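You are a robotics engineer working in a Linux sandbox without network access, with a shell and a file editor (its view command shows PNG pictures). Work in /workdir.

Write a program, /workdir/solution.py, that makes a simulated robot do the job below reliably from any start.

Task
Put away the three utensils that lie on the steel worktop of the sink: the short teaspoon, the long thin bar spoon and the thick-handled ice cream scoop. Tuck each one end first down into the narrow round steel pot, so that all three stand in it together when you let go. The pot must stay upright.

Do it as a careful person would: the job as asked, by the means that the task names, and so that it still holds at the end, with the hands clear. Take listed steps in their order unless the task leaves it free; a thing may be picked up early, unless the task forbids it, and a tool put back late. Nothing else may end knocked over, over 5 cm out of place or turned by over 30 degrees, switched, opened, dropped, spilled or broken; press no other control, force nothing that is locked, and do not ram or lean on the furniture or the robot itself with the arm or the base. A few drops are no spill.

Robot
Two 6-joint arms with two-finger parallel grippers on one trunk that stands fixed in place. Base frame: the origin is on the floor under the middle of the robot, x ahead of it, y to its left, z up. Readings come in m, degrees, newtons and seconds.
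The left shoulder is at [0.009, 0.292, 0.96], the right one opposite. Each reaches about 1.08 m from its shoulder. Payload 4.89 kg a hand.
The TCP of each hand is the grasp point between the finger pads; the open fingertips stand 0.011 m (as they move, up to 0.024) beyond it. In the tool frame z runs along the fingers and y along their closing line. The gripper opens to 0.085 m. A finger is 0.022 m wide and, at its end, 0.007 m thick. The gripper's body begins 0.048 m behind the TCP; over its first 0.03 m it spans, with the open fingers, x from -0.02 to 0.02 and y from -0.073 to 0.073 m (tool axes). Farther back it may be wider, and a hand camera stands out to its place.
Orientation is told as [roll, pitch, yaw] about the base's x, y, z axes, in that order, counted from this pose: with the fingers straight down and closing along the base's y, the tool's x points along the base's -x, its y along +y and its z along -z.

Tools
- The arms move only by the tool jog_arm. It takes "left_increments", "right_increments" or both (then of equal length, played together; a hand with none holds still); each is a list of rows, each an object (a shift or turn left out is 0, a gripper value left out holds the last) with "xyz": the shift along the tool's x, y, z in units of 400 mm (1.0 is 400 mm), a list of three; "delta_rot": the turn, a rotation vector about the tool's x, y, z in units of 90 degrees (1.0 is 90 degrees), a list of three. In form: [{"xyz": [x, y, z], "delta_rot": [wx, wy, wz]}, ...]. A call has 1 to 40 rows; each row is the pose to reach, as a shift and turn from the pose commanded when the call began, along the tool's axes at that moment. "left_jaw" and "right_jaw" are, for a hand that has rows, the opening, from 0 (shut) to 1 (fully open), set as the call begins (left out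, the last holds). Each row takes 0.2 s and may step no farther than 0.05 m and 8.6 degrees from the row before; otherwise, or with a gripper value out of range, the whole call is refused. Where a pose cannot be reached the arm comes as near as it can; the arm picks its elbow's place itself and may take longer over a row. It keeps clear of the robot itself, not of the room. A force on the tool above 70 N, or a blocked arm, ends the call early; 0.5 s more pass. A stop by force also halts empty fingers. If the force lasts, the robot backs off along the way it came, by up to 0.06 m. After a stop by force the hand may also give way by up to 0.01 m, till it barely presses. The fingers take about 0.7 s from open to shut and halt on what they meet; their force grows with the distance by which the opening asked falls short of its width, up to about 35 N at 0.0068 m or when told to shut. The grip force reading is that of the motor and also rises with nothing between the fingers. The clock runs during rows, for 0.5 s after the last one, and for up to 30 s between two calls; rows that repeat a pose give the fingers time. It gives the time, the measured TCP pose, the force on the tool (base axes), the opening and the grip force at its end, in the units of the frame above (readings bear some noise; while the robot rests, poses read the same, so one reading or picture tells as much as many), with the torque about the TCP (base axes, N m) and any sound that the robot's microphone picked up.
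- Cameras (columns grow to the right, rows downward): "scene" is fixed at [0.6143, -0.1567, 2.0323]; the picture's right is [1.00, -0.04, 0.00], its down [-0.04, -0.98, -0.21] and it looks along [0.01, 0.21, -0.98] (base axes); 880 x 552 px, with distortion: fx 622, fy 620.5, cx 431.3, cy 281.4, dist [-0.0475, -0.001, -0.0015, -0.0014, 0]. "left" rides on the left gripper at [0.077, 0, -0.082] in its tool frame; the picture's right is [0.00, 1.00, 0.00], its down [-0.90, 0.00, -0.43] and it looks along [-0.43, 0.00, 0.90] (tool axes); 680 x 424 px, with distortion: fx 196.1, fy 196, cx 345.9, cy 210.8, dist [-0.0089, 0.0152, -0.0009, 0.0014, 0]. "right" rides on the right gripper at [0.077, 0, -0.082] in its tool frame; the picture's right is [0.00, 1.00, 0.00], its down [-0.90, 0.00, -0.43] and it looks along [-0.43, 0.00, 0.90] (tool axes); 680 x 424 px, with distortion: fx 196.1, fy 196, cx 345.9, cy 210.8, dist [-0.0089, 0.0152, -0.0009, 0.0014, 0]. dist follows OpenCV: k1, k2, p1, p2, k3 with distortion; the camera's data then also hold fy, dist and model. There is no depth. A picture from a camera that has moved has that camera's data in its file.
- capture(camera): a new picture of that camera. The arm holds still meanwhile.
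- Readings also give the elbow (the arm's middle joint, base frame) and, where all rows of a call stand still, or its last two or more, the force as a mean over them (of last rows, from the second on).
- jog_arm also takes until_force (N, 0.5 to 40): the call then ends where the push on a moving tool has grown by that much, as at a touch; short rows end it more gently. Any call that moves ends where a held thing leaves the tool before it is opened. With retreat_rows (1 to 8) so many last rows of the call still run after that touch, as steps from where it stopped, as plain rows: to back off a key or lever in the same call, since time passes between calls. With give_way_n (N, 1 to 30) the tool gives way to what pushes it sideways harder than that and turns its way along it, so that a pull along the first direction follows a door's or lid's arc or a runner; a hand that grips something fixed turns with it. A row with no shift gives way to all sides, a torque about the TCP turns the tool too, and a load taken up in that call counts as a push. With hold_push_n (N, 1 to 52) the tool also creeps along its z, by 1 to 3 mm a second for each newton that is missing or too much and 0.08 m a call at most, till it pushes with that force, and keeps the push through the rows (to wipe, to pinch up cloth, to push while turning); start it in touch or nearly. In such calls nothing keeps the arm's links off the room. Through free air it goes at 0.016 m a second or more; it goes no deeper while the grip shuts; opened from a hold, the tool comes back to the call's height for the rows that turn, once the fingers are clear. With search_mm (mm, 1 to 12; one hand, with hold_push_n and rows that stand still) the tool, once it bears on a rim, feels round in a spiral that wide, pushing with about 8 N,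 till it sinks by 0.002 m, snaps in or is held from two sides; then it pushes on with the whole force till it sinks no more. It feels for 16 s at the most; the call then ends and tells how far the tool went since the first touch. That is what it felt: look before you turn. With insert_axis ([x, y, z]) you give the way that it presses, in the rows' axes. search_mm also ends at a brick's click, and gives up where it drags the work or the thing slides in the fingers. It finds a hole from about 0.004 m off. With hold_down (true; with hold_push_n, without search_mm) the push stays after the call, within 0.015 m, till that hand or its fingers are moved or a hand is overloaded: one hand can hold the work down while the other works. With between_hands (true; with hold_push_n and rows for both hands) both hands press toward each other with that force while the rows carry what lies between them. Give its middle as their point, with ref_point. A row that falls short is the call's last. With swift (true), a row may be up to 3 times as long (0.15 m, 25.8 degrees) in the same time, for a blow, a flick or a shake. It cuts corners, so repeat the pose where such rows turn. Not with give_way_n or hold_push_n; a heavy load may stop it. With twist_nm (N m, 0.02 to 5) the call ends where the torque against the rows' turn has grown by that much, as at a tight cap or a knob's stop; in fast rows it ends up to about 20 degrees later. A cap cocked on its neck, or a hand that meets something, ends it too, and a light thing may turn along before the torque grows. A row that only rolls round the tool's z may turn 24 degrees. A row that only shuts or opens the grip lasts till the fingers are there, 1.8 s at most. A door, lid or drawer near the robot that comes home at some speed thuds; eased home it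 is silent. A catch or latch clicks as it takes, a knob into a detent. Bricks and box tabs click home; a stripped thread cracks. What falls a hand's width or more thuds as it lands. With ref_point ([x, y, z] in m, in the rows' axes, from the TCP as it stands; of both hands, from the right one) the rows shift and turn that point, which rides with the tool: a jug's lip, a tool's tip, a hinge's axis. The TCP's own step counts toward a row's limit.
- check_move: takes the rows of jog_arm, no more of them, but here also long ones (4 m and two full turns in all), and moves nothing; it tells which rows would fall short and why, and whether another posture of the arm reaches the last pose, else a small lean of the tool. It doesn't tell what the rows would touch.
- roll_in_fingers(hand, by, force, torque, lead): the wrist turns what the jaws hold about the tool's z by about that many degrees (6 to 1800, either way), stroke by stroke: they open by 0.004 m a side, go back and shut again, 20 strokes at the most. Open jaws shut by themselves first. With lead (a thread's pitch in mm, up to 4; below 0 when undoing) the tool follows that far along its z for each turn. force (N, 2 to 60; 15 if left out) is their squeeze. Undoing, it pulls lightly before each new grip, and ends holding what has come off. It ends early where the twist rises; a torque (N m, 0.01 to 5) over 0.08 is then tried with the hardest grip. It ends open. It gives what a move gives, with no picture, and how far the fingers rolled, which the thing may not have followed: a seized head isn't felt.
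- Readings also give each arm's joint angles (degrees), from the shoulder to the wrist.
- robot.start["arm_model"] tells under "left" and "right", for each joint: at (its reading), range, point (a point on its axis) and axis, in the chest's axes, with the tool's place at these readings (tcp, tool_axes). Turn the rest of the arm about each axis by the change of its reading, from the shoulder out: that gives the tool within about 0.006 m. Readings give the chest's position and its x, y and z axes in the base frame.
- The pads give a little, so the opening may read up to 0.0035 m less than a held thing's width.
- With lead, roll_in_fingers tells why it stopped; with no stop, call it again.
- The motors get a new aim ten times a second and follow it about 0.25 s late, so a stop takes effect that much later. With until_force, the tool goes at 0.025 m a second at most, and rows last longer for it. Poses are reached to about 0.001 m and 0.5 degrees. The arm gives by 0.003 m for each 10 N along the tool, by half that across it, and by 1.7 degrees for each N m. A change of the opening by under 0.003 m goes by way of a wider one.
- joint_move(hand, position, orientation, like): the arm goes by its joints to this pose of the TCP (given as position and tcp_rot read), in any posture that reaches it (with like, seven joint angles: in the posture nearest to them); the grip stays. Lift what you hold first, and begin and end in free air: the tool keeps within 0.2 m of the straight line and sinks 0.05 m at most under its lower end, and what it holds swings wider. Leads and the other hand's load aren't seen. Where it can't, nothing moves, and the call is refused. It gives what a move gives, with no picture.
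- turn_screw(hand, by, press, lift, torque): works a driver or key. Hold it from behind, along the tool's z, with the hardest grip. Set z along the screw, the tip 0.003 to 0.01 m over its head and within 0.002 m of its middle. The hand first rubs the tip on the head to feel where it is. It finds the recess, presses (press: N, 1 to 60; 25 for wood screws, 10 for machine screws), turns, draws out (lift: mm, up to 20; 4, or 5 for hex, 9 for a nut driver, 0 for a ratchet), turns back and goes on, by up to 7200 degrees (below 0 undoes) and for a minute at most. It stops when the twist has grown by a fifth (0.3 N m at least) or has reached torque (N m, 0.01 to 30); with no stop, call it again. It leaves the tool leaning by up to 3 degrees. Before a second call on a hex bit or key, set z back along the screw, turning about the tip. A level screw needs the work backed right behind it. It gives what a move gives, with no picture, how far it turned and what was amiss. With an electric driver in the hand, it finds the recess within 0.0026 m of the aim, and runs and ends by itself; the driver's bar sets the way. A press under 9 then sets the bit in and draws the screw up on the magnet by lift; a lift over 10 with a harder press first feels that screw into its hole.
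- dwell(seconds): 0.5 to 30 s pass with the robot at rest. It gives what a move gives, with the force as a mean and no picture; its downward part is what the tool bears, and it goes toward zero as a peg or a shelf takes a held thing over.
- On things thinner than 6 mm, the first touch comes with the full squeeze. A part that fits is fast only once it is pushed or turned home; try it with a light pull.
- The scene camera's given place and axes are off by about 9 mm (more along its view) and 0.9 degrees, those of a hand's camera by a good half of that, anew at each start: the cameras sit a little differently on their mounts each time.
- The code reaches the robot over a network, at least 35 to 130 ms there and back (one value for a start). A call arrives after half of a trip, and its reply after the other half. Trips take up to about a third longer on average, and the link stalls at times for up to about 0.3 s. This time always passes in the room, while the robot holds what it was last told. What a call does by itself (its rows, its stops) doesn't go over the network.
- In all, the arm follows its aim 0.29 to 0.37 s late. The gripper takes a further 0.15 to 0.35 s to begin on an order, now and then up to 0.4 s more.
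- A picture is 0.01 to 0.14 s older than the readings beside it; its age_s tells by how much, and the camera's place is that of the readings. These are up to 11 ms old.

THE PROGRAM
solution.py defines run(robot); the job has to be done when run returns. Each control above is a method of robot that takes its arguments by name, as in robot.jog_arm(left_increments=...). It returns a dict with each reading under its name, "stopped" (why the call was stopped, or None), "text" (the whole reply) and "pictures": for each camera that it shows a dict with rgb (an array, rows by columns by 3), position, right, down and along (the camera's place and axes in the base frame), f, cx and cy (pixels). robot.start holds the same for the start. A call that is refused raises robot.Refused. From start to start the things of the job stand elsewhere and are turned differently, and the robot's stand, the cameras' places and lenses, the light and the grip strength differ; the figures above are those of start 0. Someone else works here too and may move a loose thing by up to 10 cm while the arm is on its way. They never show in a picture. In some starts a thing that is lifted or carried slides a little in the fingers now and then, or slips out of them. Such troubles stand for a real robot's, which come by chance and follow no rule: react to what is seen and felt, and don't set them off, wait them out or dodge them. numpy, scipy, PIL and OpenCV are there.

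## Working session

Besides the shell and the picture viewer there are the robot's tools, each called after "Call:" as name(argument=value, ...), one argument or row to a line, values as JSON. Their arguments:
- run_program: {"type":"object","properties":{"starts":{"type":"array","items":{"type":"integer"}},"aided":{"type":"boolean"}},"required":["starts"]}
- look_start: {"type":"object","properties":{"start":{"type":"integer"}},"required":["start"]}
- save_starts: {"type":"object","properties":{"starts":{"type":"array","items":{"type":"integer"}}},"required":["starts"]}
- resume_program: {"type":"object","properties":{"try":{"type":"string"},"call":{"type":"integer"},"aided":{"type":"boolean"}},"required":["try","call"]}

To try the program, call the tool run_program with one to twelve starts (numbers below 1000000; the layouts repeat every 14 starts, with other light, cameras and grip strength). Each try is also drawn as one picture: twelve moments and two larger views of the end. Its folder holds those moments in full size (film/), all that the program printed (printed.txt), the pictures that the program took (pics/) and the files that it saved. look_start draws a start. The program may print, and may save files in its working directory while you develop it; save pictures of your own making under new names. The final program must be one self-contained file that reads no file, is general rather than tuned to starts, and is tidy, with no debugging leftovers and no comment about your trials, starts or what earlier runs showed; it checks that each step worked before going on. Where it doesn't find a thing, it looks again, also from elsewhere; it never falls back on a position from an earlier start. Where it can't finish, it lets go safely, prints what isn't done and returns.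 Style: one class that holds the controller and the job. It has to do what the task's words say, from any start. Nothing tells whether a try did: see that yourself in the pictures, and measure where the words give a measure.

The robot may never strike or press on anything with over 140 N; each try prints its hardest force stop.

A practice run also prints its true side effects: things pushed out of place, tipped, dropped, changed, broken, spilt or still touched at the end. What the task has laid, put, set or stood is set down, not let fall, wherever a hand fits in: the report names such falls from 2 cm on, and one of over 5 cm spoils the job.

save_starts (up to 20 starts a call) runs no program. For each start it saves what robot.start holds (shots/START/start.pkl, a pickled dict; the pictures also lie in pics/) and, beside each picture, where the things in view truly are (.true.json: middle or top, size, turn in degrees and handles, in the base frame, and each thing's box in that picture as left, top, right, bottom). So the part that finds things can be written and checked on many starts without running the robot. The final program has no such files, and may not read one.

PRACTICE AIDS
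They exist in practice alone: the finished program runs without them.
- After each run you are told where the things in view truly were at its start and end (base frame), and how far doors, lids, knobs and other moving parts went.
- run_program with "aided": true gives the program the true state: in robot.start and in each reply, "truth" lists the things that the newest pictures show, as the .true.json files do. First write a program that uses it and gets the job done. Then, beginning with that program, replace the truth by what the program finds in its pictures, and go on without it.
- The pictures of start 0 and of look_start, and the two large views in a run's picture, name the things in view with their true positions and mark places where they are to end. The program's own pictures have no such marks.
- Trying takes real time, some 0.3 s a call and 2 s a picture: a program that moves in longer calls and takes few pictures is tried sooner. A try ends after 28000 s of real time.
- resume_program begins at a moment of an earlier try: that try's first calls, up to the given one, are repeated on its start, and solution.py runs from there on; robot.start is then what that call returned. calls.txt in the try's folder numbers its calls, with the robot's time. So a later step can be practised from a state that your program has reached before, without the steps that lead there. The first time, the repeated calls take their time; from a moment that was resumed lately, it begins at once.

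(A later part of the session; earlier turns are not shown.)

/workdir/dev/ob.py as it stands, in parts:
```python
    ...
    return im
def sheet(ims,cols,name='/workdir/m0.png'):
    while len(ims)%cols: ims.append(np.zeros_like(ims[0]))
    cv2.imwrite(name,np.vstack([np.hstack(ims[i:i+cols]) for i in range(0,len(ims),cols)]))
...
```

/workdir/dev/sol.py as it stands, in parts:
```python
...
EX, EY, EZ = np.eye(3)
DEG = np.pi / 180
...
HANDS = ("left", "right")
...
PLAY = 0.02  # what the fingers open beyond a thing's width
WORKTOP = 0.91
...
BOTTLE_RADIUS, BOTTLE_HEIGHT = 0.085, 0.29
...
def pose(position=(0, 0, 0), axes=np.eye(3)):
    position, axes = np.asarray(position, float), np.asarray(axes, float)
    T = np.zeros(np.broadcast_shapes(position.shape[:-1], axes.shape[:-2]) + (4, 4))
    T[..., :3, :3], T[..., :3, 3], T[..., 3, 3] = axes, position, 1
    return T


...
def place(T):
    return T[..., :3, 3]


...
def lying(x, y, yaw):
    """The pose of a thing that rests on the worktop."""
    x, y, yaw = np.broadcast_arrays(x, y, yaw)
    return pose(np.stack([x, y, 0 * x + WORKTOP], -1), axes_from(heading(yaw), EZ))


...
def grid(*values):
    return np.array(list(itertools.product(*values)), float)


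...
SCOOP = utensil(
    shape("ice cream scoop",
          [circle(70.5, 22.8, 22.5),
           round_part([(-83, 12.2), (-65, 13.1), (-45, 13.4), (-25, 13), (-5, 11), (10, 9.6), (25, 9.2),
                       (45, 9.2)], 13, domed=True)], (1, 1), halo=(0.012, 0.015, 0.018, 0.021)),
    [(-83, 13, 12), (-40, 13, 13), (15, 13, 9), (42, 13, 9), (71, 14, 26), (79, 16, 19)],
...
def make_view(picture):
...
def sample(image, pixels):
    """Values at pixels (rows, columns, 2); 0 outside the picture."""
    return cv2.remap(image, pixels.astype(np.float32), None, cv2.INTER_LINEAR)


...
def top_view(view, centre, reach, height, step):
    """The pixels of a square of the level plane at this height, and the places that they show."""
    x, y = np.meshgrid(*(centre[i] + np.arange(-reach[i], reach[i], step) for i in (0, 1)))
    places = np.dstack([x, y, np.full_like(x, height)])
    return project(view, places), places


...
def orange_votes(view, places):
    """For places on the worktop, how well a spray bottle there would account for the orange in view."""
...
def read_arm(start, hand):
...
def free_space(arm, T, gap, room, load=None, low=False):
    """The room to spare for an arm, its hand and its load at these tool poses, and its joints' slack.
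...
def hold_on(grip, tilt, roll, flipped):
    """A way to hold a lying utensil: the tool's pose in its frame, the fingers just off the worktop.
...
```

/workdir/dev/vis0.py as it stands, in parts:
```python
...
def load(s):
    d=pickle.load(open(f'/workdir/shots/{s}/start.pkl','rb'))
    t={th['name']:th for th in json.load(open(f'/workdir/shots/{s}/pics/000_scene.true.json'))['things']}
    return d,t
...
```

```bash
cd /workdir; cat runs/013_start10/printed.txt | cut -c1-220 | head -120; cat dev/t29.py; cat shots/10/pics/000_scene.true.json | head -c 3000
```

```text
ready p:l d[15,-11,0] e35 | i:l d[20,-11,0] a1 e35 | b:l d[15,-15,-1] a1 e35 | t:l d[14,-10,0] a1 e35 ['p0.71/0.38', 'i0.92/0.39', 'b1.00/1.00', 't0.97/0.51']
  obs000 [3] t=21.2 left p:l d[0,1,0] e3 | i:l d[1,5,0] a3 e4 | t:l d[0,0,0] a2 e4  i0.03/0.65 b0.33/0.25 t0.43/0.69 p0.04/0.89
CHECKED p:l d[0,1,0] e3 | i:l d[1,5,0] a3 e4 | t:l d[0,0,0] a2 e4 truth pot [0.906, 0.069, 0.96]
the ice cream scoop cannot be got at
  obs001 [5] t=53.9 left p:l d[-1,1,0] e4 | i:l d[0,2,0] a0 e3 | b:l d[1,0,-1] a1 e5 | t:l d[0,0,0] a2 e4  p0.85 b0.34/0.96 t0.94 i0.90/0.90
PICK ice cream scoop left (-0.03, -38, False) cost 1.2 t=53.9
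  obs002 [7] t=83.2 left i:l d[-4,-1,0] a0 e22  i0.06/0.56
the ice cream scoop lies otherwise than planned for
  obs003 [9] t=91.2 left p:l d[-1,1,0] e4 | i:l d[0,3,0] a0 e5 | b:l d[1,2,-1] a2 e5 | t:l d[0,0,0] a1 e5  p0.84 b0.58 t0.73 i0.71/0.72
the ice cream scoop cannot be got at
  obs004 [11] t=112.7 left p:l d[-2,1,0] e4 | i:l d[-1,3,0] a0 e4  p0.80 i0.68/0.78
the ice cream scoop cannot be got at
  obs005 [13] t=132.3 left p:l d[-1,1,0] e4 | i:l d[0,2,0] a0 e5 | b:l d[1,1,-1] a2 e5 | t:l d[0,0,0] a2 e5  p0.81 b0.56 t0.72 i0.74/0.75
the ice cream scoop cannot be got at
  obs006 [15] t=149.8 left p:l d[-1,1,0] e4 | i:l d[0,2,0] a0 e5 | b:l d[1,1,-1] a2 e5 | t:l d[-1,0,0] a2 e5  p0.84 b0.55 t0.73 i0.74/0.73
the ice cream scoop cannot be got at
PICK bar spoon left (0.02, 0, False) cost 0.0 t=149.8
  obs007 [18] t=183.7 left b:l d[-1,-3,-1] a1 e2  b0.67
  obs008 [20] t=185.9 left b:l d[0,-3,-1] a1 e2  b0.58/0.61
  width 0.0038
  plan cost 0.2 lean 31 dir -26 tool az -11 el 30 v [-25, 12, 25, -12, -1, -1] foot z 0.008
    [26] t=204.2 left rows 25 pos [0.7825, 0.0369, 1.1277] F [-0.4, -0.7, -1.2] gap 0.0 :: stopped in row 11 (left hand): the held thing left the tool; the commanded pose is now the measured one 
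UNLOAD [26] foot [-193.   85.  131.]
the bar spoon slipped out
  obs009 [29] t=209.6 left p:l d[-2,-1,0] e3 | i:l d[-5,9,0] a5 e6 | t:l d[0,-2,0] a2 e3  i0.51/0.60 t0.68 p0.86
CHECKED p:l d[-2,-1,0] e3 | i:l d[-5,9,0] a5 e6 | t:l d[0,-2,0] a2 e3 truth pot [0.906, 0.069, 0.96]
  obs010 [31] t=213.9 left b:l d[-2,-2,-1] a1 e22 | t:l d[-4,-8,0] a2 e4  t0.49 b0.78/0.78
  obs011 [33] t=219.3 left p:l d[-2,-2,0] e3 | b:l d[1,-2,-1] a2 e2 | t:l d[0,-3,0] a2 e3  p0.56 t0.60 b0.49/0.48
PICK bar spoon left (-0.06, 0, False) cost 0.0 t=219.3
  obs012 [35] t=236.5 left b:l d[1,-2,-1] a2 e2 | t:l d[0,-2,0] a1 e2  t0.66 b0.61
  obs013 [37] t=238.8 left b:l d[3,2,-1] a2 e22 | t:l d[0,-1,0] a1 e2  t0.53 b0.47/0.28
the bar spoon lies otherwise than planned for
  obs014 [39] t=247.2 left p:l d[-2,-1,0] e3 | i:l d[-9,3,0] a2 e6 | b:l d[0,-2,-1] a1 e2 | t:l d[0,-1,0] a1 e2  p0.65 i0.54 t0.66 b0.74/0.74
PICK bar spoon left (-0.02, -8, False) cost 0.1 t=247.2
  obs015 [41] t=264.9 left b:l d[2,-3,-1] a1 e3 | t:l d[1,-1,0] a1 e2  t0.64 b0.65
  obs016 [43] t=267.2 left b:l d[1,-2,-1] a1 e3 | t:l d[1,-1,0] a2 e2  t0.65 b0.60
  width 0.0041
LAY DOWN
UNLOAD [52] foot [ -91. -139.    4.]
PICK bar spoon left (0.055, 0, False) cost 0.0 t=297.0
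  obs017 [56] t=306.8 left b:l d[-1,5,-1] a1 e2 | t:l d[1,-1,0] a2 e2  t0.68 b0.89
  obs018 [58] t=309.0 left b:l d[-1,3,-1] a1 e2 | t:l d[1,-1,0] a2 e2  t0.52 b0.86
  width 0.0042
  plan cost 0.2 lean 31 dir -3 tool az -37 el 26 v [-27, 1, 28, -1, 8, 7] foot z 0.008
  obs019 [66] t=333.4 right p:l d[-2,-1,0] e3 | i:l d[-1,0,0] a0 e7 | t:l d[1,-1,0] a2 e2  p0.65 i0.53 t0.59
    fit000 held bar 0.68 [0.65, 0.66] d[3,-1,2] a1 [1, 0, 1, -2, 0, 0] taken d[1,1,4] a1
  plan cost 0.2 lean 31 dir -2 tool az -32 el 29 v [-27, 1, 28, -2, 6, 9] foot z 0.008
  obs020 [69] t=337.3 right p:l d[-2,-1,0] e3 | i:l d[2,2,0] a2 e7 | b:h d[3,-1,2] a0 | t:l d[1,-1,0] a2 e2  p0.69 i0.64 t0.57
    fit001 held bar 0.72 [0.73, 0.65] d[5,-1,5] a1 [-3, 0, 1, -1, 0, -1] taken d[2,1,4] a2
    [74] t=352.3 left rows 11 pos [0.9636, 0.0756, 1.099] F [1.0, 0.5, 2.1] gap 0.0042 :: stopped in row 5 (left hand):  
UNLOAD in pot [74] foot [-24.   2.  13.]
  obs021 [79] t=369.2 right p:l d[-1,-2,0] e6 | i:l d[-1,-2,0] a2 e8 | t:l d[1,-1,0] a2 e2  i0.55 t0.76 p0.87
  obs022 [81] t=372.9 right p:l d[-3,-2,0] e5 | i:l d[-3,0,0] a0 e6 | t:l d[1,-1,0] a2 e2  i0.71 t0.84 p0.94
    fit002 standing bar 0.56 [0.55, 0.53] d[-3,-3,3] a1 
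CHECKED p:l d[-3,-2,0] e5 | i:l d[-3,0,0] a0 e6 | b:s d[-3,-3,3] a1 az-4 el58 | t:l d[1,-1,0] a2 e2 truth pot [0.904, 0.069, 0.96]
PICK teaspoon left (0.008, 0, False) cost 0.0 t=372.9
  obs023 [84] t=402.4 left b:s d[-3,-3,3] a1 az-4 el58 | t:l d[0,-1,0] a0 e2  t0.68
  obs024 [86] t=404.5 left b:s d[-3,-3,3] a1 az-4 el58 | t:l d[1,-1,0] a0 e2  t0.58/0.58
    [91] t=415.4 left rows 8 pos [0.8192, 0.1862, 0.9734] F [0.1, -0.1, -0.2] gap 0.0003 :: stopped in row 8 (left hand): the held thing left the tool; the commanded pose is now the measured one 
UNLOAD [91] foot [-94. 192.  41.]
the teaspoon slipped out
  obs025 [94] t=419.6 left p:l d[-1,-1,0] e4 | i:l d[-3,0,0] a0 e6 | b:s d[-1,-2,3] a1 az-4 el58 | t:l d[-1,0,0] a0 e22  p0.70 i0.39 t0.82/0.36
  obs026 [96] t=423.6 left b:s d[-1,-2,3] a1 az-4 el58 | t:l d[-1,0,0] a0 e3  t0.82/0.82
PICK teaspoon left (0.008, 0, True) cost 0.0 t=423.6
  obs027 [99] t=439.0 left b:s d[-1,-2,3] a1 az-4 el58 | t:l d[0,2,0] a0 e3  t0.74
  obs028 [101] t=441.1 left b:s d[-1,-2,3] a1 az-4 el58 | t:l d[-1,2,0] a0 e2  t0.84
  width 0.0062
  plan cost 2.0 lean 16 dir 50 tool az 23 el 19 v [-14, -21, -4, -8, 0, -8] foot z 0.043
    [107] t=454.9 left rows 25 pos [0.8222, 0.1798, 0.9937] F [-0.8, 0.0, 0.3] gap 0.0 :: stopped in row 8 (left hand): the held thing left the tool; the commanded pose is now the measured one 
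UNLOAD [107] foot [-55. 183.  68.]
the teaspoon slipped out
  obs029 [110] t=458.9 left b:s d[-1,-2,3] a1 az-4 el58 | t:l d[1,2,0] a2 e22  t0.88/0.86
  obs030 [112] t=462.5 left b:s d[-1,-2,3] a1 az-4 el58 | t:l d[0,1,0] a2 e2  t0.72/0.72
PICK teaspoon left (0.008, 0, False) cost 0.0 t=462.5
  obs031 [115] t=476.3 left b:s d[-1,-2,3] a1 az-4 el58 | t:l d[-1,-1,0] a2 e2  t0.58/0.56
  obs032 [117] t=479.2 left b:s d[-1,-2,3] a1 az-4 el58 | t:l d[1,-1,0] a0 e2  t0.47/0.47
  width 0.0059
  plan cost 1.9 lean 17 dir -68 tool az -51 el 20 v [-7, 21, 0, 5, 9, 10] foot z 0.042
  obs033 [125] t=501.8 right p:l d[-1,-2,0] e4 | i:l d[-3,-1,0] a1 e5 | b:s d[-1,-3,3] a1 az-4 el58  p0.81 i0.67
    fit003 held tea 0.40 [0.49, 0.26] d[2,-2,3] a2 [-4, 0, 1, -3, 0, 1] taken d[1,0,0] a2
  plan cost 2.2 lean 14 dir -70 tool az -43 el 19 v [-4, 18, 1, 5, 11, 12] foot z 0.045
  obs034 [128] t=504.6 right p:l d[-1,-2,0] e4 | i:l d[-2,-1,0] a1 e5 | b:s d[-1,-3,3] a1 az-4 el58 | t:h d[2,-3,3] a2  p0.76 i0.69
    fit004 held tea 0.34 [0.22, 0.38] d[1,1,0] a3 [1, 0, 0, 1, 0, 3] taken d[1,0,0] a3
  plan cost 1.8 lean 16 dir -66 tool az -52 el 19 v [-7, 20, -1, 4, 10, 13] foot z 0.041
  obs035 [131] t=507.4 right p:l d[-1,-2,0] e4 | i:l d[-2,-1,0] a1 e5 | b:s d[-1,-3,3] a1 az-4 el58 | t:h d[1,0,-1] a3  p0.79 i0.70
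    fit005 held tea 0.32 [0.35, 0.25] d[1,0,0] a2 [0, 0, 0, 1, 0, -5] taken d[1,0,0] a3
UNLOAD in pot [136] foot [-8. 19. 41.]
  obs036 [146] t=538.0 right p:l d[-2,-2,0] e6 | i:l d[-2,-1,0] a1 e5  i0.66 p0.68
  obs037 [148] t=540.7 right p:l d[-1,-2,0] e5 | i:l d[-2,-1,0] a1 e5  i0.50 p0.68
    fit006 standing bar 0.58 [0.54, 0.59] d[2,-1,0] a0 
    fit007 standing tea 0.43 [0.21, 0.46] d[1,-4,1] a6 
CHECKED p:l d[-1,-2,0] e5 | i:l d[-2,-1,0] a1 e5 | b:s d[2,-1,0] a0 az-3 el58 | t:s d[1,-4,1] a6 az-53 el60 truth pot [0.904, 0.069, 0.96]
the ice cream scoop cannot be got at
  obs038 [150] t=572.8 right p:l d[-1,-2,0] e4 | i:l d[-2,-1,0] a4 e6 | b:s d[2,-1,0] a0 az-3 el58 | t:s d[2,-4,1] a6 az-53 el60  p0.83 i0.64/0.64
the ice cream scoop cannot be got at
  obs039 [152] t=594.9 right p:l d[-1,-2,0] e4 | i:l d[-1,-2,0] a4 e6 | b:s d[2,-2,0] a0 az-3 el58 | t:s d[2,-5,1] a6 az-53 el60  p0.84 i0.63/0.63
the ice cream scoop cannot be got at
  obs040 [154] t=615.5 right p:l d[-1,-2,0] e4 | i:l d[-2,-2,0] a3 e6 | b:s d[2,-1,0] a0 az-3 el58 | t:s d[2,-4,1] a6 az-53 el60  p0.83 i0.59/0.59
the ice cream scoop cannot be got at
  obs041 [156] t=637.0 right p:l d[-1,-3,0] e4 | i:l d[-2,-2,0] a4 e6 | b:s d[2,-2,0] a0 az-3 el58 | t:s d[2,-5,1] a6 az-53 el60  p0.87 i0.57/0.56
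the ice cream scoop cannot be got at
Not done: the ice cream scoop is not in the pot.
END t 662.4 cpu 368 {'pot': 'lying', 'ice cream scoop': 'lying', 'bar spoon': 'standing', 'teaspoon': 'standing'}
from ob import *
import json
for s in (11,8,3):
    T={t['name']:t for t in json.load(open(f'/workdir/shots/{s}/pics/000_scene.true.json'))['things']}
    st=pickle.load(open(f'/workdir/shots/{s}/start.pkl','rb')); arms={h:read_arm(st,h) for h in HANDS}
    pot=np.array([*T['steel spoon pot']['centre'][:2],WORKTOP])
    spots=grid(np.arange(0.6,1.25,0.01),np.arange(-0.6,0.8,0.01),[WORKTOP])[None]; o=sum(orange_votes(make_view(p),spots) for p in st['pictures'].values())
    th=TEASPOON; P=lying(*T[th.name]['centre'][:2],T[th.name]['yaw']*DEG); print(s,'bottle',spots[0,o.argmax()],'pot',pot,'tea',place(P),T[th.name]['yaw'])
    for a in HANDS:
      for h in holds_for_shifting(th):
        T_=P@h.tool; way = np.stack([T_, T_ @ pose(-0.03 * EZ), T_ @ pose(-0.07 * EZ), pose(0.04 * EZ) @ T_])
        f1,sl=free_space(arms[a],way,h.width+PLAY,Record(posts=[],pot=pot,balls=[]),low=True)
        f2,sl=free_space(arms[a],way,h.width+PLAY,Record(posts=[(spots[0,o.argmax()],BOTTLE_RADIUS,WORKTOP+BOTTLE_HEIGHT)],pot=None,balls=[]),low=True)
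        if sl.min()>-0.05: print('  ',a,h.kind,f'pot {f1.min()*1000:.0f} bottle {f2.min()*1000:.0f} slack {sl.min()/DEG:.0f}')
{"time_s": 0.0, "things": [{"name": "ice cream scoop", "centre": [0.959, -0.034, 0.923], "size": [0.19, 0.048, 0.026], "yaw": 6.0, "tilt": 0, "foot_top_z": [0.91, 0.936], "handles": [[0.917, -0.038, 0.923]], "box": [243, 398, 312, 514]}, {"name": "steel spoon pot", "centre": [0.906, 0.069, 0.96], "size": [0.072, 0.072, 0.1], "yaw": 3.0, "tilt": 0, "foot_top_z": [0.91, 1.01], "box": [321, 429, 377, 480]}, {"name": "teaspoon", "centre": [0.817, 0.196, 0.917], "size": [0.14, 0.029, 0.014], "yaw": -81.0, "tilt": 0, "foot_top_z": [0.91, 0.924], "handles": [[0.814, 0.215, 0.917]], "box": [409, 425, 493, 461]}, {"name": "bar spoon", "centre": [0.724, 0.0, 0.914], "size": [0.29, 0.024, 0.007], "yaw": -87.0, "tilt": 0, "foot_top_z": [0.91, 0.917], "handles": [[0.722, 0.043, 0.913]], "box": [298, 298, 452, 379]}]}
```

View /workdir/runs/013_start10/film.png

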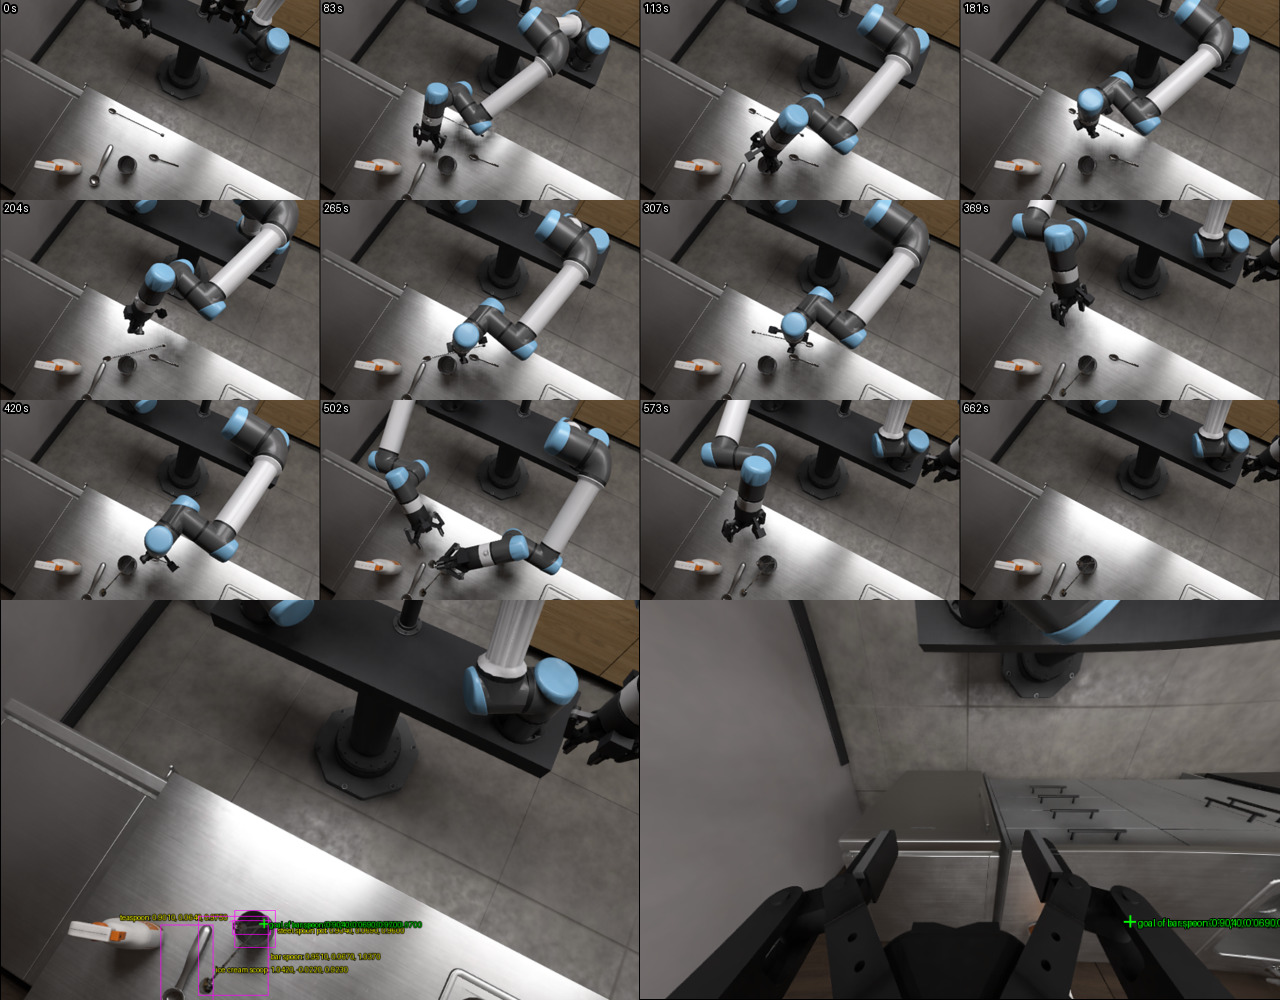

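```bash
cd /workdir/dev; cat ob.py | head -40; cat > t30.py <<'E'
from ob import *
import json, sys
s=10
T={t['name']:t for t in json.load(open(f'/workdir/shots/{s}/pics/000_scene.true.json'))['things']}
st=pickle.load(open(f'/workdir/shots/{s}/start.pkl','rb')); arms={h:read_arm(st,h) for h in HANDS}
pot=np.array([*T['steel spoon pot']['centre'][:2],WORKTOP])
spots=grid(np.arange(0.6,1.25,0.01),np.arange(-0.6,0.8,0.01),[WORKTOP])[None]; o=sum(orange_votes(make_view(p),spots) for p in st['pictures'].values())
th=SCOOP
print(arms['left'])
for P in (lying(0.959,-0.034,6*DEG), lying(1.042,-0.022,6*DEG)):
    print('bottle',spots[0,o.argmax()],'pot',pot,'scoop',place(P))
    for a in HANDS:
      for g in th.grips+th.other_grips+[(-0.06,0.013,0.026),(-0.075,0.013,0.025)]:
       for tilt in (0,-18,-28,-38,-48,-58,-68):
        for fl in (False,True):
         h=hold_on(g,tilt,0,fl)
         T_=P@h.tool; way = np.stack([T_, T_ @ pose(-0.03 * EZ), T_ @ pose(-0.07 * EZ), pose(0.04 * EZ) @ T_])
         f0,sl=free_space(arms[a],way,h.width+PLAY,Record(posts=[],pot=None,balls=[]),low=True)
         f1,sl=free_space(arms[a],way,h.width+PLAY,Record(posts=[],pot=pot,balls=[]),low=True)
         f2,sl=free_space(arms[a],way,h.width+PLAY,Record(posts=[(spots[0,o.argmax()],BOTTLE_RADIUS,WORKTOP+BOTTLE_HEIGHT)],pot=None,balls=[]),low=True)
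         if sl.min()>-0.05 and not fl: print('  ',a,h.kind,h.deep,f'top {f0.min()*1000:.0f} pot {f1.min()*1000:.0f} bottle {f2.min()*1000:.0f} slack {sl.min()/DEG:.0f}')
E
python t30.py
```

```text
import sys,glob,pickle; sys.path.insert(0,'/workdir/dev')
from sol import *
import sol
np.set_printoptions(precision=2,suppress=True,linewidth=200)
SH={t.name:t for t in (POT,)+UTENSILS}
COL=dict(zip(SH,((0,255,0),(0,255,255),(0,0,255),(255,0,255))))
S0=pickle.load(open('/workdir/shots/0/start.pkl','rb'))
def folder(run):
    r,_,s=str(run).partition('.')
    return glob.glob(f'/workdir/runs/{int(r):03d}_start{s or "*"}')[0]
def load_obs(run,n=None,which='before'):
    f=run if n is None else f'{folder(run)}/obs{int(n):03d}.pkl'
    d=pickle.load(open(f,'rb')); d['pic']['rgb']=cv2.imdecode(d['pic']['rgb'],1)
    job=Job.__new__(Job); s=d[which]
    job.now=s['now']; job.arms={h:read_arm(S0,h) for h in HANDS}; job.mounts=s['mounts']
    job.items=[Record(shape=t,**s['items'][t.name]) for t in (POT,)+UTENSILS]; job.pot,*job.utensils=job.items
    job.by={i.shape.name:i for i in job.items}
    job.load=job.by[s['load']] if s['load'] else None; job.pot_views=[]; job.pot_checked=s.get('checked',True); job.snags=[]
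    job.spots=grid(np.arange(0.6,1.25,0.01),np.arange(-0.6,0.8,0.01),[WORKTOP])[None]; job.orange=np.zeros(job.spots.shape[:2])
    job.robot=Record(capture=lambda camera:dict(pictures={camera:d['pic']})); job.rng=np.random.default_rng(0)
    return job,d
def load_fit(run,n=None):
    d=pickle.load(open(run if n is None else f'{folder(run)}/fit{int(n):03d}.pkl','rb')); vs=[]
    for v in d['views']:
        rgb=cv2.imdecode(v['rgb'],1); e=edge_field(rgb,0.8)
        vs.append(Record(**{**v,'rgb':rgb,'clear':cv2.imdecode(v['clear'],0).astype(np.float32)},edges=e,soft_edges=cv2.GaussianBlur(e,(0,0),1.5)))
    d['views']=vs; return d
def count(run): return len(glob.glob(f'{folder(run)}/obs*.pkl'))
def overlay(im,view,thing,T,k,col,o=(0,0)):
    for a,b in (project(view,contour(thing,T[None],place(view.pose)))[0]-o+0.5)*k-0.5:
        m=(a+b)/2
        if np.abs(m).max()<1e4: cv2.circle(im,tuple(np.rint(m*16).astype(int).tolist()),16,col,-1,cv2.LINE_AA,4)
def base(v,k,around=None,size=None,gamma=0.7,mask=True):
    rgb=(255*(v.rgb[...,::-1]/255)**gamma); x=y=0
    if mask: rgb=rgb+(1-v.clear[...,None])*[35,0,0]
    rgb=rgb.clip(0,255).astype(np.uint8)
    if around is not None:
        c=project(v,around); x=int(np.clip(c[0]-size[0]/2,0,rgb.shape[1]-size[0])); y=int(np.clip(c[1]-size[1]/2,0,rgb.shape[0]-size[1])); rgb=rgb[y:y+size[1],x:x+size[0]]
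    return cv2.resize(rgb,None,fx=k,fy=k,interpolation=cv2.INTER_CUBIC),np.array([x,y])
def shot(job,d,k=2,around=None,size=(200,150)):
namespace(side=1, base=array([0.06, 0.42, 0.96]), limits=array([[-2.88,  2.88],
       [-1.57,  1.87],
       [ 0.26,  2.78],
       [-1.06,  4.68],
       [ 0.44,  2.71],
       [-2.97,  2.97]]), offsets=array([-0.14, -0.01, -0.13]), upper=np.float64(0.4249771525463098), fore=np.float64(0.3919883272873131), wrist=np.float64(0.09998634022723106), tool=np.float64(0.24211296))
bottle [ 1.05 -0.17  0.91] pot [0.91 0.07 0.91] scoop [ 0.96 -0.03  0.91]
   left (0.028, -48, False) True top -10 pot -10 bottle -10 slack 9
   left (0.028, -58, False) True top -34 pot -34 bottle -34 slack 16
   left (0.028, -68, False) True top -66 pot -66 bottle -66 slack 16
   left (0.0, -38, False) True top 13 pot -3 bottle 13 slack 9
   left (0.0, -48, False) True top -10 pot -10 bottle -10 slack 21
   left (0.0, -58, False) True top -34 pot -34 bottle -34 slack 26
   left (0.0, -68, False) True top -66 pot -66 bottle -66 slack 26
   left (-0.03, -28, False) True top 29 pot 2 bottle 29 slack 4
   left (-0.03, -38, False) True top 13 pot 9 bottle 13 slack 21
   left (-0.03, -48, False) True top -10 pot -10 bottle -10 slack 30
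   left (-0.03, -58, False) True top -34 pot -34 bottle -34 slack 35
   left (-0.03, -68, False) True top -66 pot -66 bottle -66 slack 32
   left (-0.06, -28, False) True top 29 pot 20 bottle 29 slack 18
   left (-0.06, -38, False) True top 13 pot 13 bottle 13 slack 31
   left (-0.06, -48, False) True top -10 pot -10 bottle -10 slack 38
   left (-0.06, -58, False) True top -34 pot -34 bottle -34 slack 35
   left (-0.06, -68, False) True top -66 pot -66 bottle -66 slack 30
   left (-0.075, -18, False) True top 31 pot 21 bottle 31 slack 4
   left (-0.075, -28, False) True top 29 pot 29 bottle 29 slack 24
   left (-0.075, -38, False) True top 13 pot 13 bottle 13 slack 35
   left (-0.075, -48, False) True top -10 pot -10 bottle -10 slack 39
   left (-0.075, -58, False) True top -34 pot -34 bottle -34 slack 34
   left (-0.075, -68, False) True top -65 pot -65 bottle -65 slack 30
   right (0.028, -38, False) True top 13 pot -4 bottle 13 slack 20
   right (0.028, -48, False) True top -10 pot -10 bottle -10 slack 31
   right (0.028, -58, False) True top -34 pot -34 bottle -34 slack 37
   right (0.028, -68, False) True top -69 pot -69 bottle -69 slack 38
   right (0.0, -28, False) True top 29 pot -4 bottle 29 slack 16
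   right (0.0, -38, False) True top 13 pot -3 bottle 13 slack 31
   right (0.0, -48, False) True top -10 pot -10 bottle -10 slack 40
   right (0.0, -58, False) True top -34 pot -34 bottle -34 slack 44
   right (0.0, -68, False) True top -69 pot -69 bottle -69 slack 43
   right (-0.03, -18, False) True top 31 pot -2 bottle 31 slack 9
   right (-0.03, -28, False) True top 29 pot 2 bottle 29 slack 28
   right (-0.03, -38, False) True top 13 pot 9 bottle 13 slack 40
   right (-0.03, -48, False) True top -10 pot -10 bottle -10 slack 48
   right (-0.03, -58, False) True top -34 pot -34 bottle -34 slack 50
   right (-0.03, -68, False) True top -69 pot -69 bottle -69 slack 46
   right (-0.06, -18, False) True top 31 pot 11 bottle 31 slack 23
   right (-0.06, -28, False) True top 29 pot 20 bottle 29 slack 38
   right (-0.06, -38, False) True top 13 pot 13 bottle 13 slack 48
   right (-0.06, -48, False) True top -10 pot -10 bottle -10 slack 55
   right (-0.06, -58, False) True top -34 pot -34 bottle -34 slack 53
   right (-0.06, -68, False) True top -69 pot -69 bottle -69 slack 50
   right (-0.075, -18, False) True top 31 pot 21 bottle 31 slack 29
   right (-0.075, -28, False) True top 29 pot 29 bottle 29 slack 42
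   right (-0.075, -38, False) True top 13 pot 13 bottle 13 slack 52
   right (-0.075, -48, False) True top -10 pot -10 bottle -10 slack 55
   right (-0.075, -58, False) True top -34 pot -34 bottle -34 slack 53
   right (-0.075, -68, False) True top -69 pot -69 bottle -69 slack 51
bottle [ 1.05 -0.17  0.91] pot [0.91 0.07 0.91] scoop [ 1.04 -0.02  0.91]
   left (-0.03, -58, False) True top -34 pot -34 bottle -34 slack 4
   left (-0.03, -68, False) True top -67 pot -67 bottle -67 slack 5
   left (-0.06, -48, False) True top -10 pot -10 bottle -10 slack 12
   left (-0.06, -58, False) True top -34 pot -34 bottle -34 slack 19
   left (-0.06, -68, False) True top -66 pot -66 bottle -66 slack 19
   left (-0.075, -38, False) True top 13 pot -7 bottle 13 slack 5
   left (-0.075, -48, False) True top -10 pot -10 bottle -10 slack 19
   left (-0.075, -58, False) True top -34 pot -34 bottle -34 slack 24
   left (-0.075, -68, False) True top -66 pot -66 bottle -66 slack 24
   right (0.0, -48, False) True top -10 pot -10 bottle -10 slack 4
   right (0.0, -58, False) True top -34 pot -34 bottle -34 slack 15
   right (0.0, -68, False) True top -69 pot -69 bottle -69 slack 16
   right (-0.03, -38, False) True top 13 pot -1 bottle 13 slack 6
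   right (-0.03, -48, False) True top -10 pot -10 bottle -10 slack 21
   right (-0.03, -58, False) True top -34 pot -34 bottle -34 slack 27
   right (-0.03, -68, False) True top -69 pot -69 bottle -69 slack 29
   right (-0.06, -28, False) True top 29 pot -1 bottle 24 slack 0
   right (-0.06, -38, False) True top 13 pot -7 bottle 13 slack 22
   right (-0.06, -48, False) True top -10 pot -10 bottle -10 slack 32
   right (-0.06, -58, False) True top -34 pot -34 bottle -34 slack 37
   right (-0.06, -68, False) True top -69 pot -69 bottle -69 slack 38
   right (-0.075, -28, False) True top 29 pot -6 bottle 29 slack 11
   right (-0.075, -38, False) True top 13 pot -7 bottle 13 slack 27
   right (-0.075, -48, False) True top -10 pot -10 bottle -10 slack 37
   right (-0.075, -58, False) True top -34 pot -34 bottle -34 slack 42
   right (-0.075, -68, False) True top -69 pot -69 bottle -69 slack 42
```

```bash
cd /workdir/dev; cat > t31.py <<'E'
from ob import *
import json, sys
ims=[]
for s in range(14):
    T={t['name']:t for t in json.load(open(f'/workdir/shots/{s}/pics/000_scene.true.json'))['things']}
    st=pickle.load(open(f'/workdir/shots/{s}/start.pkl','rb'))
    v=make_view(st['pictures']['scene'])
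    px,pl=top_view(v,np.array([0.85,0.1]),(0.35,0.65),WORKTOP,0.003)
    im=sample(v.rgb,px)[...,::-1].copy()
    def P(x,y): return int((x-0.5)/0.003),int((y+0.55)/0.003)
    cv2.rectangle(im,P(0.72,-0.2),P(1.0,0.33),(0,255,0),1)
    cv2.putText(im,str(s),(5,20),0,0.6,(0,255,255),2)
    ims.append(im)
    print(s,{k[:5]:(t['centre'][:2],t['yaw']) for k,t in T.items()})
cv2.imwrite('/workdir/m0.png',np.vstack([np.hstack(ims[:7]),np.hstack(ims[7:])]))
E
python t31.py
```

```text
0 {'ice c': ([0.874, -0.265], -179.0), 'steel': ([0.846, -0.108], -103.0), 'teasp': ([0.753, 0.303], 127.0), 'bar s': ([0.738, -0.04], 104.0)}
1 {'ice c': ([0.875, -0.051], 151.0), 'steel': ([0.931, 0.297], 30.0), 'teasp': ([0.712, 0.367], 149.0), 'bar s': ([0.652, 0.129], -84.0)}
2 {'ice c': ([0.819, -0.25], -110.0), 'steel': ([0.841, 0.101], 139.0), 'teasp': ([0.771, 0.261], 67.0), 'bar s': ([0.68, -0.004], -67.0)}
3 {'ice c': ([0.771, -0.209], 118.0), 'steel': ([0.684, 0.081], 58.0), 'teasp': ([0.958, 0.178], 22.0), 'bar s': ([0.634, -0.153], 98.0)}
4 {'ice c': ([0.728, -0.235], -45.0), 'steel': ([0.897, -0.011], -174.0), 'teasp': ([0.85, 0.172], 107.0), 'bar s': ([0.717, 0.244], 65.0)}
5 {'ice c': ([0.731, -0.155], -91.0), 'steel': ([0.792, 0.165], 55.0), 'teasp': ([0.669, 0.309], -23.0), 'bar s': ([0.657, 0.039], 86.0)}
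6 {'ice c': ([0.749, 0.113], -71.0), 'steel': ([0.873, 0.16], -165.0), 'teasp': ([0.701, 0.362], 140.0), 'bar s': ([0.832, 0.241], 179.0)}
7 {'ice c': ([0.683, -0.052], 122.0), 'steel': ([0.95, 0.299], -138.0), 'teasp': ([0.747, 0.419], 39.0), 'bar s': ([0.682, 0.195], 64.0)}
8 {'ice c': ([0.879, -0.032], -73.0), 'steel': ([0.764, 0.268], -144.0), 'teasp': ([0.916, 0.379], -124.0), 'bar s': ([0.668, 0.123], -87.0)}
9 {'ice c': ([0.848, -0.02], 111.0), 'steel': ([0.816, 0.158], -79.0), 'teasp': ([0.687, 0.334], -14.0), 'bar s': ([0.71, -0.05], -95.0)}
10 {'ice c': ([0.959, -0.034], 6.0), 'steel': ([0.906, 0.069], 3.0), 'teasp': ([0.817, 0.196], -81.0), 'bar s': ([0.724, 0.0], -87.0)}
11 {'ice c': ([0.808, -0.11], -109.0), 'steel': ([0.921, 0.066], 23.0), 'teasp': ([0.936, 0.199], -119.0), 'bar s': ([0.658, 0.028], 94.0)}
12 {'ice c': ([0.792, -0.261], -121.0), 'steel': ([0.667, 0.118], -27.0), 'teasp': ([0.717, 0.282], 155.0), 'bar s': ([0.664, -0.14], 89.0)}
13 {'ice c': ([0.875, 0.022], -32.0), 'steel': ([0.995, 0.19], -114.0), 'teasp': ([0.661, 0.256], 63.0), 'bar s': ([0.697, 0.025], 78.0)}
```

View /workdir/m0.png

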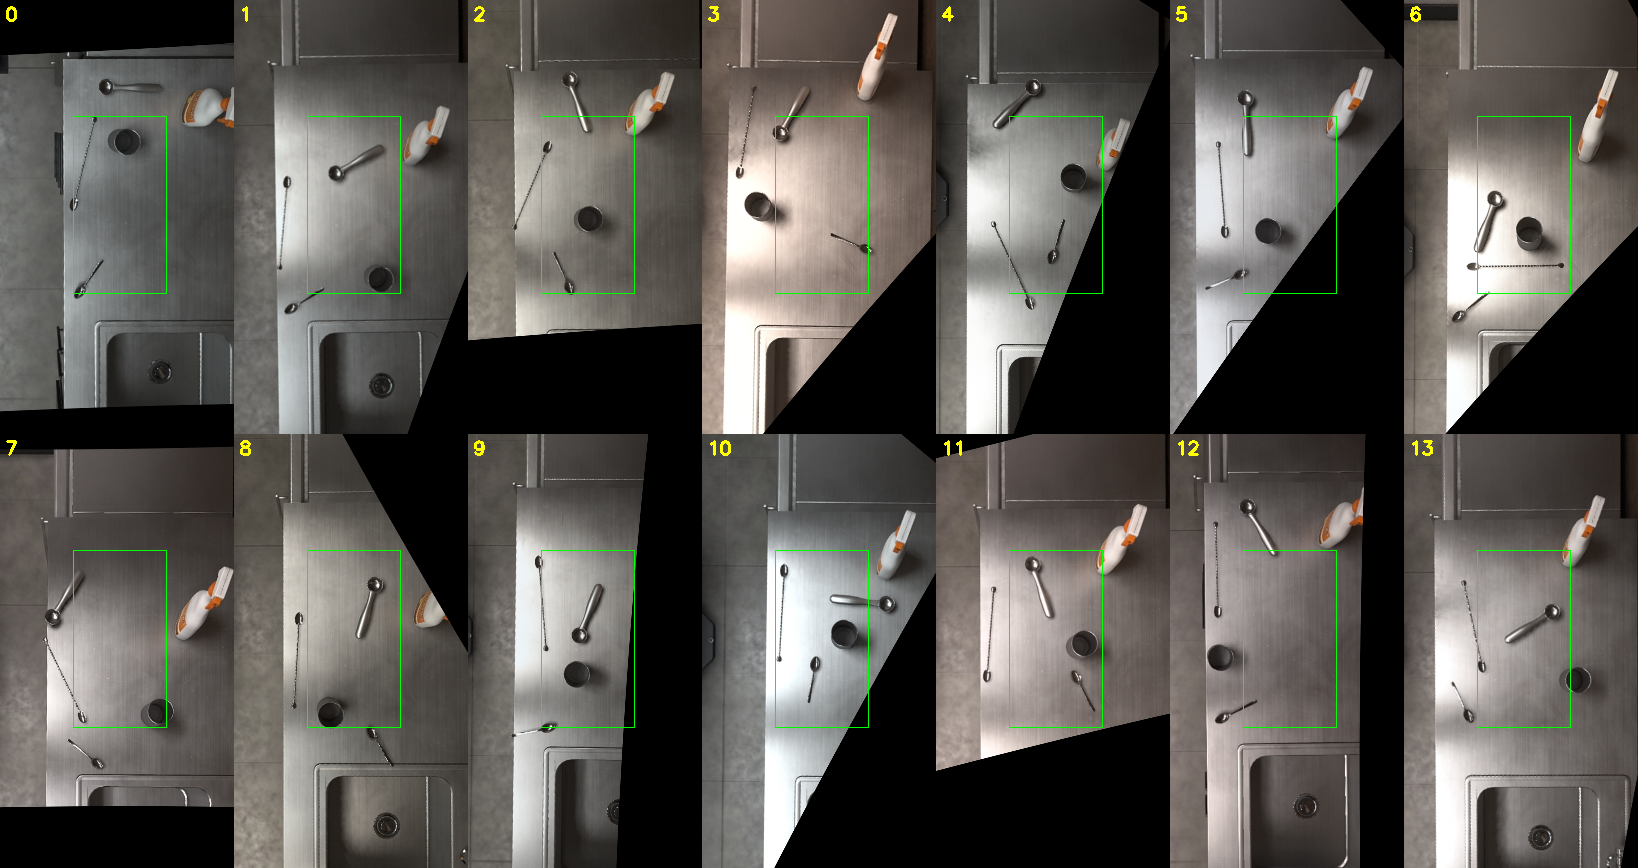

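```bash
cd /workdir/dev; cat ed.py; cat fake.py; cat t28.py
```

```text
def sub(f,a,b):
    f={'0':'p0_head.py','1':'p1_shapes.py','2':'p2_vision.py','3':'p3_arm.py','4':'p4_job.py'}.get(str(f),f); f='/workdir/dev/'+f
    p=open(f).read(); assert p.count(a)==1,(f,a,p.count(a)); open(f,'w').write(p.replace(a,b))
import sys,time,os; sys.path[:0]=['/workdir/dev','/workdir']
os.chdir('/tmp')
import solution as S
from solution import *
from vis0 import load
class Fake:
    class Refused(Exception): pass
    def __init__(s,start):
        s.start,s.t=load(start); s.now={k:v for k,v in s.start.items() if k!='pictures'}
        s.arms={h:read_arm(s.start,h) for h in HANDS}; s.job=None; s.minz=9
    def jog_arm(s,**k):
        h='left' if 'left_increments' in k else 'right'; rows=k[h+'_increments']; assert 1<=len(rows)<=40
        T0=s.job.tool(h); Ts=np.stack([T0]+[T0@pose(np.array(r.get('xyz',[0,0,0]))*0.4)@turned(np.array(r.get('delta_rot',[0,0,0]))*90*DEG) for r in rows])
        assert np.linalg.norm(np.diff(place(Ts),axis=0),axis=1).max()<0.05
        assert Rotation.from_matrix(np.swapaxes(Ts[:-1,:3,:3],1,2)@Ts[1:,:3,:3]).magnitude().max()<8.6*DEG
        q,sl=joints_for(s.arms[h],Ts); 
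        if sl.min()<-5*DEG: print('   !!! slack',sl.min()/DEG)
        n=dict(s.now); n['stopped']=None; n['text']=''; n['time']=round(n['time']+0.2*len(rows)+0.6,1)
        n[h+'_position']=place(Ts[-1]).round(4).tolist(); n[h+'_tcp_rot']=Rotation.from_matrix(Ts[-1,:3,:3]@FINGERS_DOWN).as_euler('xyz',degrees=True).round(1).tolist()
        n[h+'_joint angles']=np.insert(q[-1]/DEG,2,0).tolist()
        if h+'_jaw' in k: n[h+'_finger_gap']=k[h+'_jaw']*0.085 if k[h+'_jaw']>0 else s.width
        s.now=n; return n
    def capture(s,camera): return dict(pictures=s.start['pictures'])
rng=np.random.default_rng(1)
def observe(self,hand,sought=None,spot=None):
    eye=place(self.tool(hand)@pose(HAND_CAMERA))
    for it in self.items:
        k=it.shape.name
        if it.state in('lying','missing'):
            it.shown=True
            t=fake.t['steel spoon pot' if k=='pot' else k]
            if k not in fake.fixed: it.pose=lying(t['centre'][0],t['centre'][1],0 if k=='pot' else np.radians(t['yaw'])); fake.fixed.add(k)
            it.state='lying'; d=eye-place(it.pose); it.error=min(it.error,0.012*(d@d)/d[2])
    if sought is self.pot:
        d=eye-place(self.pot.pose)-0.1*EZ
        if V: print(f'      look {hand} dist {np.linalg.norm(d):.2f} el {np.degrees(np.arcsin(unit(d)[2])):.0f} az {np.degrees(azimuth(d)):.0f} err {self.pot.error:.4f}')
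    if sought is self.pot and not self.pot_checked:
        self.pot_views.append(Record(pose=pose(eye)))
def track_standing(self,it):
        for it in [it]:
            if it.error:   # settle
                th=it.shape; T=self.where(it); pot=place(self.pot.pose); ax=(T@th.spine)[:3,0]; a=azimuth(self.foot(it)+ax*0.1-pot+0.05*ax*[1,1,0])+rng.normal(0,0.2); rest=[o for o in self.contents() if o is not it]
                foot0=self.foot(it)-pot
                sk,da=grid(np.arange(-100,101,5)*DEG,np.arange(-60,61,5)*DEG).T
                foot=pot-(POT_BORE-th.radii[0])*heading(a+da+sk)+(POT_FLOOR+th.radii[0])*EZ; stem=pot+(POT_BORE-min(th.radii[14],0.008))*heading(a+da)+POT_HEIGHT*EZ
                P=standing(th,foot,stem-foot,T[:3,2]); room=Record(posts=[],pot=None,balls=[(carry(self.where(o),o.shape.balls),o.shape.radii) for o in rest])
                c=sk**2+da**2+flat_distance(foot-pot,foot0)*30+100*(clearance(carry(P,th.balls),th.radii,room,False)<0)
                it.pose=np.linalg.inv(self.pot.pose)@P[c.argmin()]; it.error=0
            it.shown=True
Job.observe=observe; Job.track_standing=track_standing
Job.track=lambda *a:None; Job.seek_outside=lambda *a:None
def track_load(self): self.observe(OTHER[self.load.hand],self.pot); self.load.shown=True
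Job.track_load=track_load
pu=Job.pick_up
def pick_up(self,item,hand,hold): fake.width=hold.width; return pu(self,item,hand,hold)
Job.pick_up=pick_up
fo=Job.follow
def follow(self,hand,legs,gap=None):
    t=self.now['time']
    if legs:
        T=np.concatenate([l(np.linspace(0,1,30)) for l in legs]); f=free_space(self.arms[hand],T,gap or self.gap(hand),self.room(hand),self.load_balls(hand,0))[0]
    fo(self,hand,legs,gap)
    if V: print(f'   travel {hand} legs {len(legs)} {self.now["time"]-t:.1f}s free {f[0]:.3f} {f.min():.3f} {f[-1]:.3f} zmax {T[:,2,3].max():.2f} xmin {T[:,0,3].min():.2f} to',place(T[-1]),'z',T[-1,:3,2].round(2))
Job.follow=follow
S._Robot.jog_arm=lambda s,**k:s.r.jog_arm(**k)
V=os.environ.get('V'); cv2.setNumThreads(1)
for st in map(int,sys.argv[1:]):
    print('=== start',st); t0=time.process_time()
    fake=Fake(st); fake.fixed=set(); job=Job(S._Robot(fake)); fake.job=job
    job.run(); print('END',job.now['time'],[v.state[0] for v in job.items],'cpu',round(time.process_time()-t0))
# could later utensils be trapped by the fall zones?
from ob import *
import json
arms={h:read_arm(S0,h) for h in HANDS}
for s in range(14):
    T={t['name']:t for t in json.load(open(f'/workdir/shots/{s}/pics/000_scene.true.json'))['things']}
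    st=pickle.load(open(f'/workdir/shots/{s}/start.pkl','rb')); arms={h:read_arm(st,h) for h in HANDS}
    pot=np.array([*T['steel spoon pot']['centre'][:2],WORKTOP]); out=f'{s:2d}'
    spots=grid(np.arange(0.6,1.25,0.01),np.arange(-0.6,0.8,0.01),[WORKTOP])[None]; o=sum(orange_votes(make_view(p),spots) for p in st['pictures'].values())
    for i,th in enumerate(UTENSILS):
        P=lying(*T[th.name]['centre'][:2],T[th.name]['yaw']*DEG)
        for zone in (0,1):
            room=Record(posts=[TAP_ZONE,(spots[0,o.argmax()],BOTTLE_RADIUS,WORKTOP+BOTTLE_HEIGHT)],pot=pot,balls=[fall_zone(t,pot) for t in UTENSILS[:i*zone]])
            if zone and not i: continue
            c=np.array([h.cost+grasp_cost(arms[a],P@h.tool,h.width,room) for a in HANDS for h in holds_for_shifting(th)])
            d=np.array([h.cost+grasp_cost(arms[a],P@h.tool,h.width,room) for a in HANDS for h in holds_for_pot(th)])
            out+=f" | {th.name[:3]}{'Z' if zone else ' '} {np.isfinite(c).sum():3d} {c.min():4.1f} {np.isfinite(d).sum():2d}"
    print(out)
```

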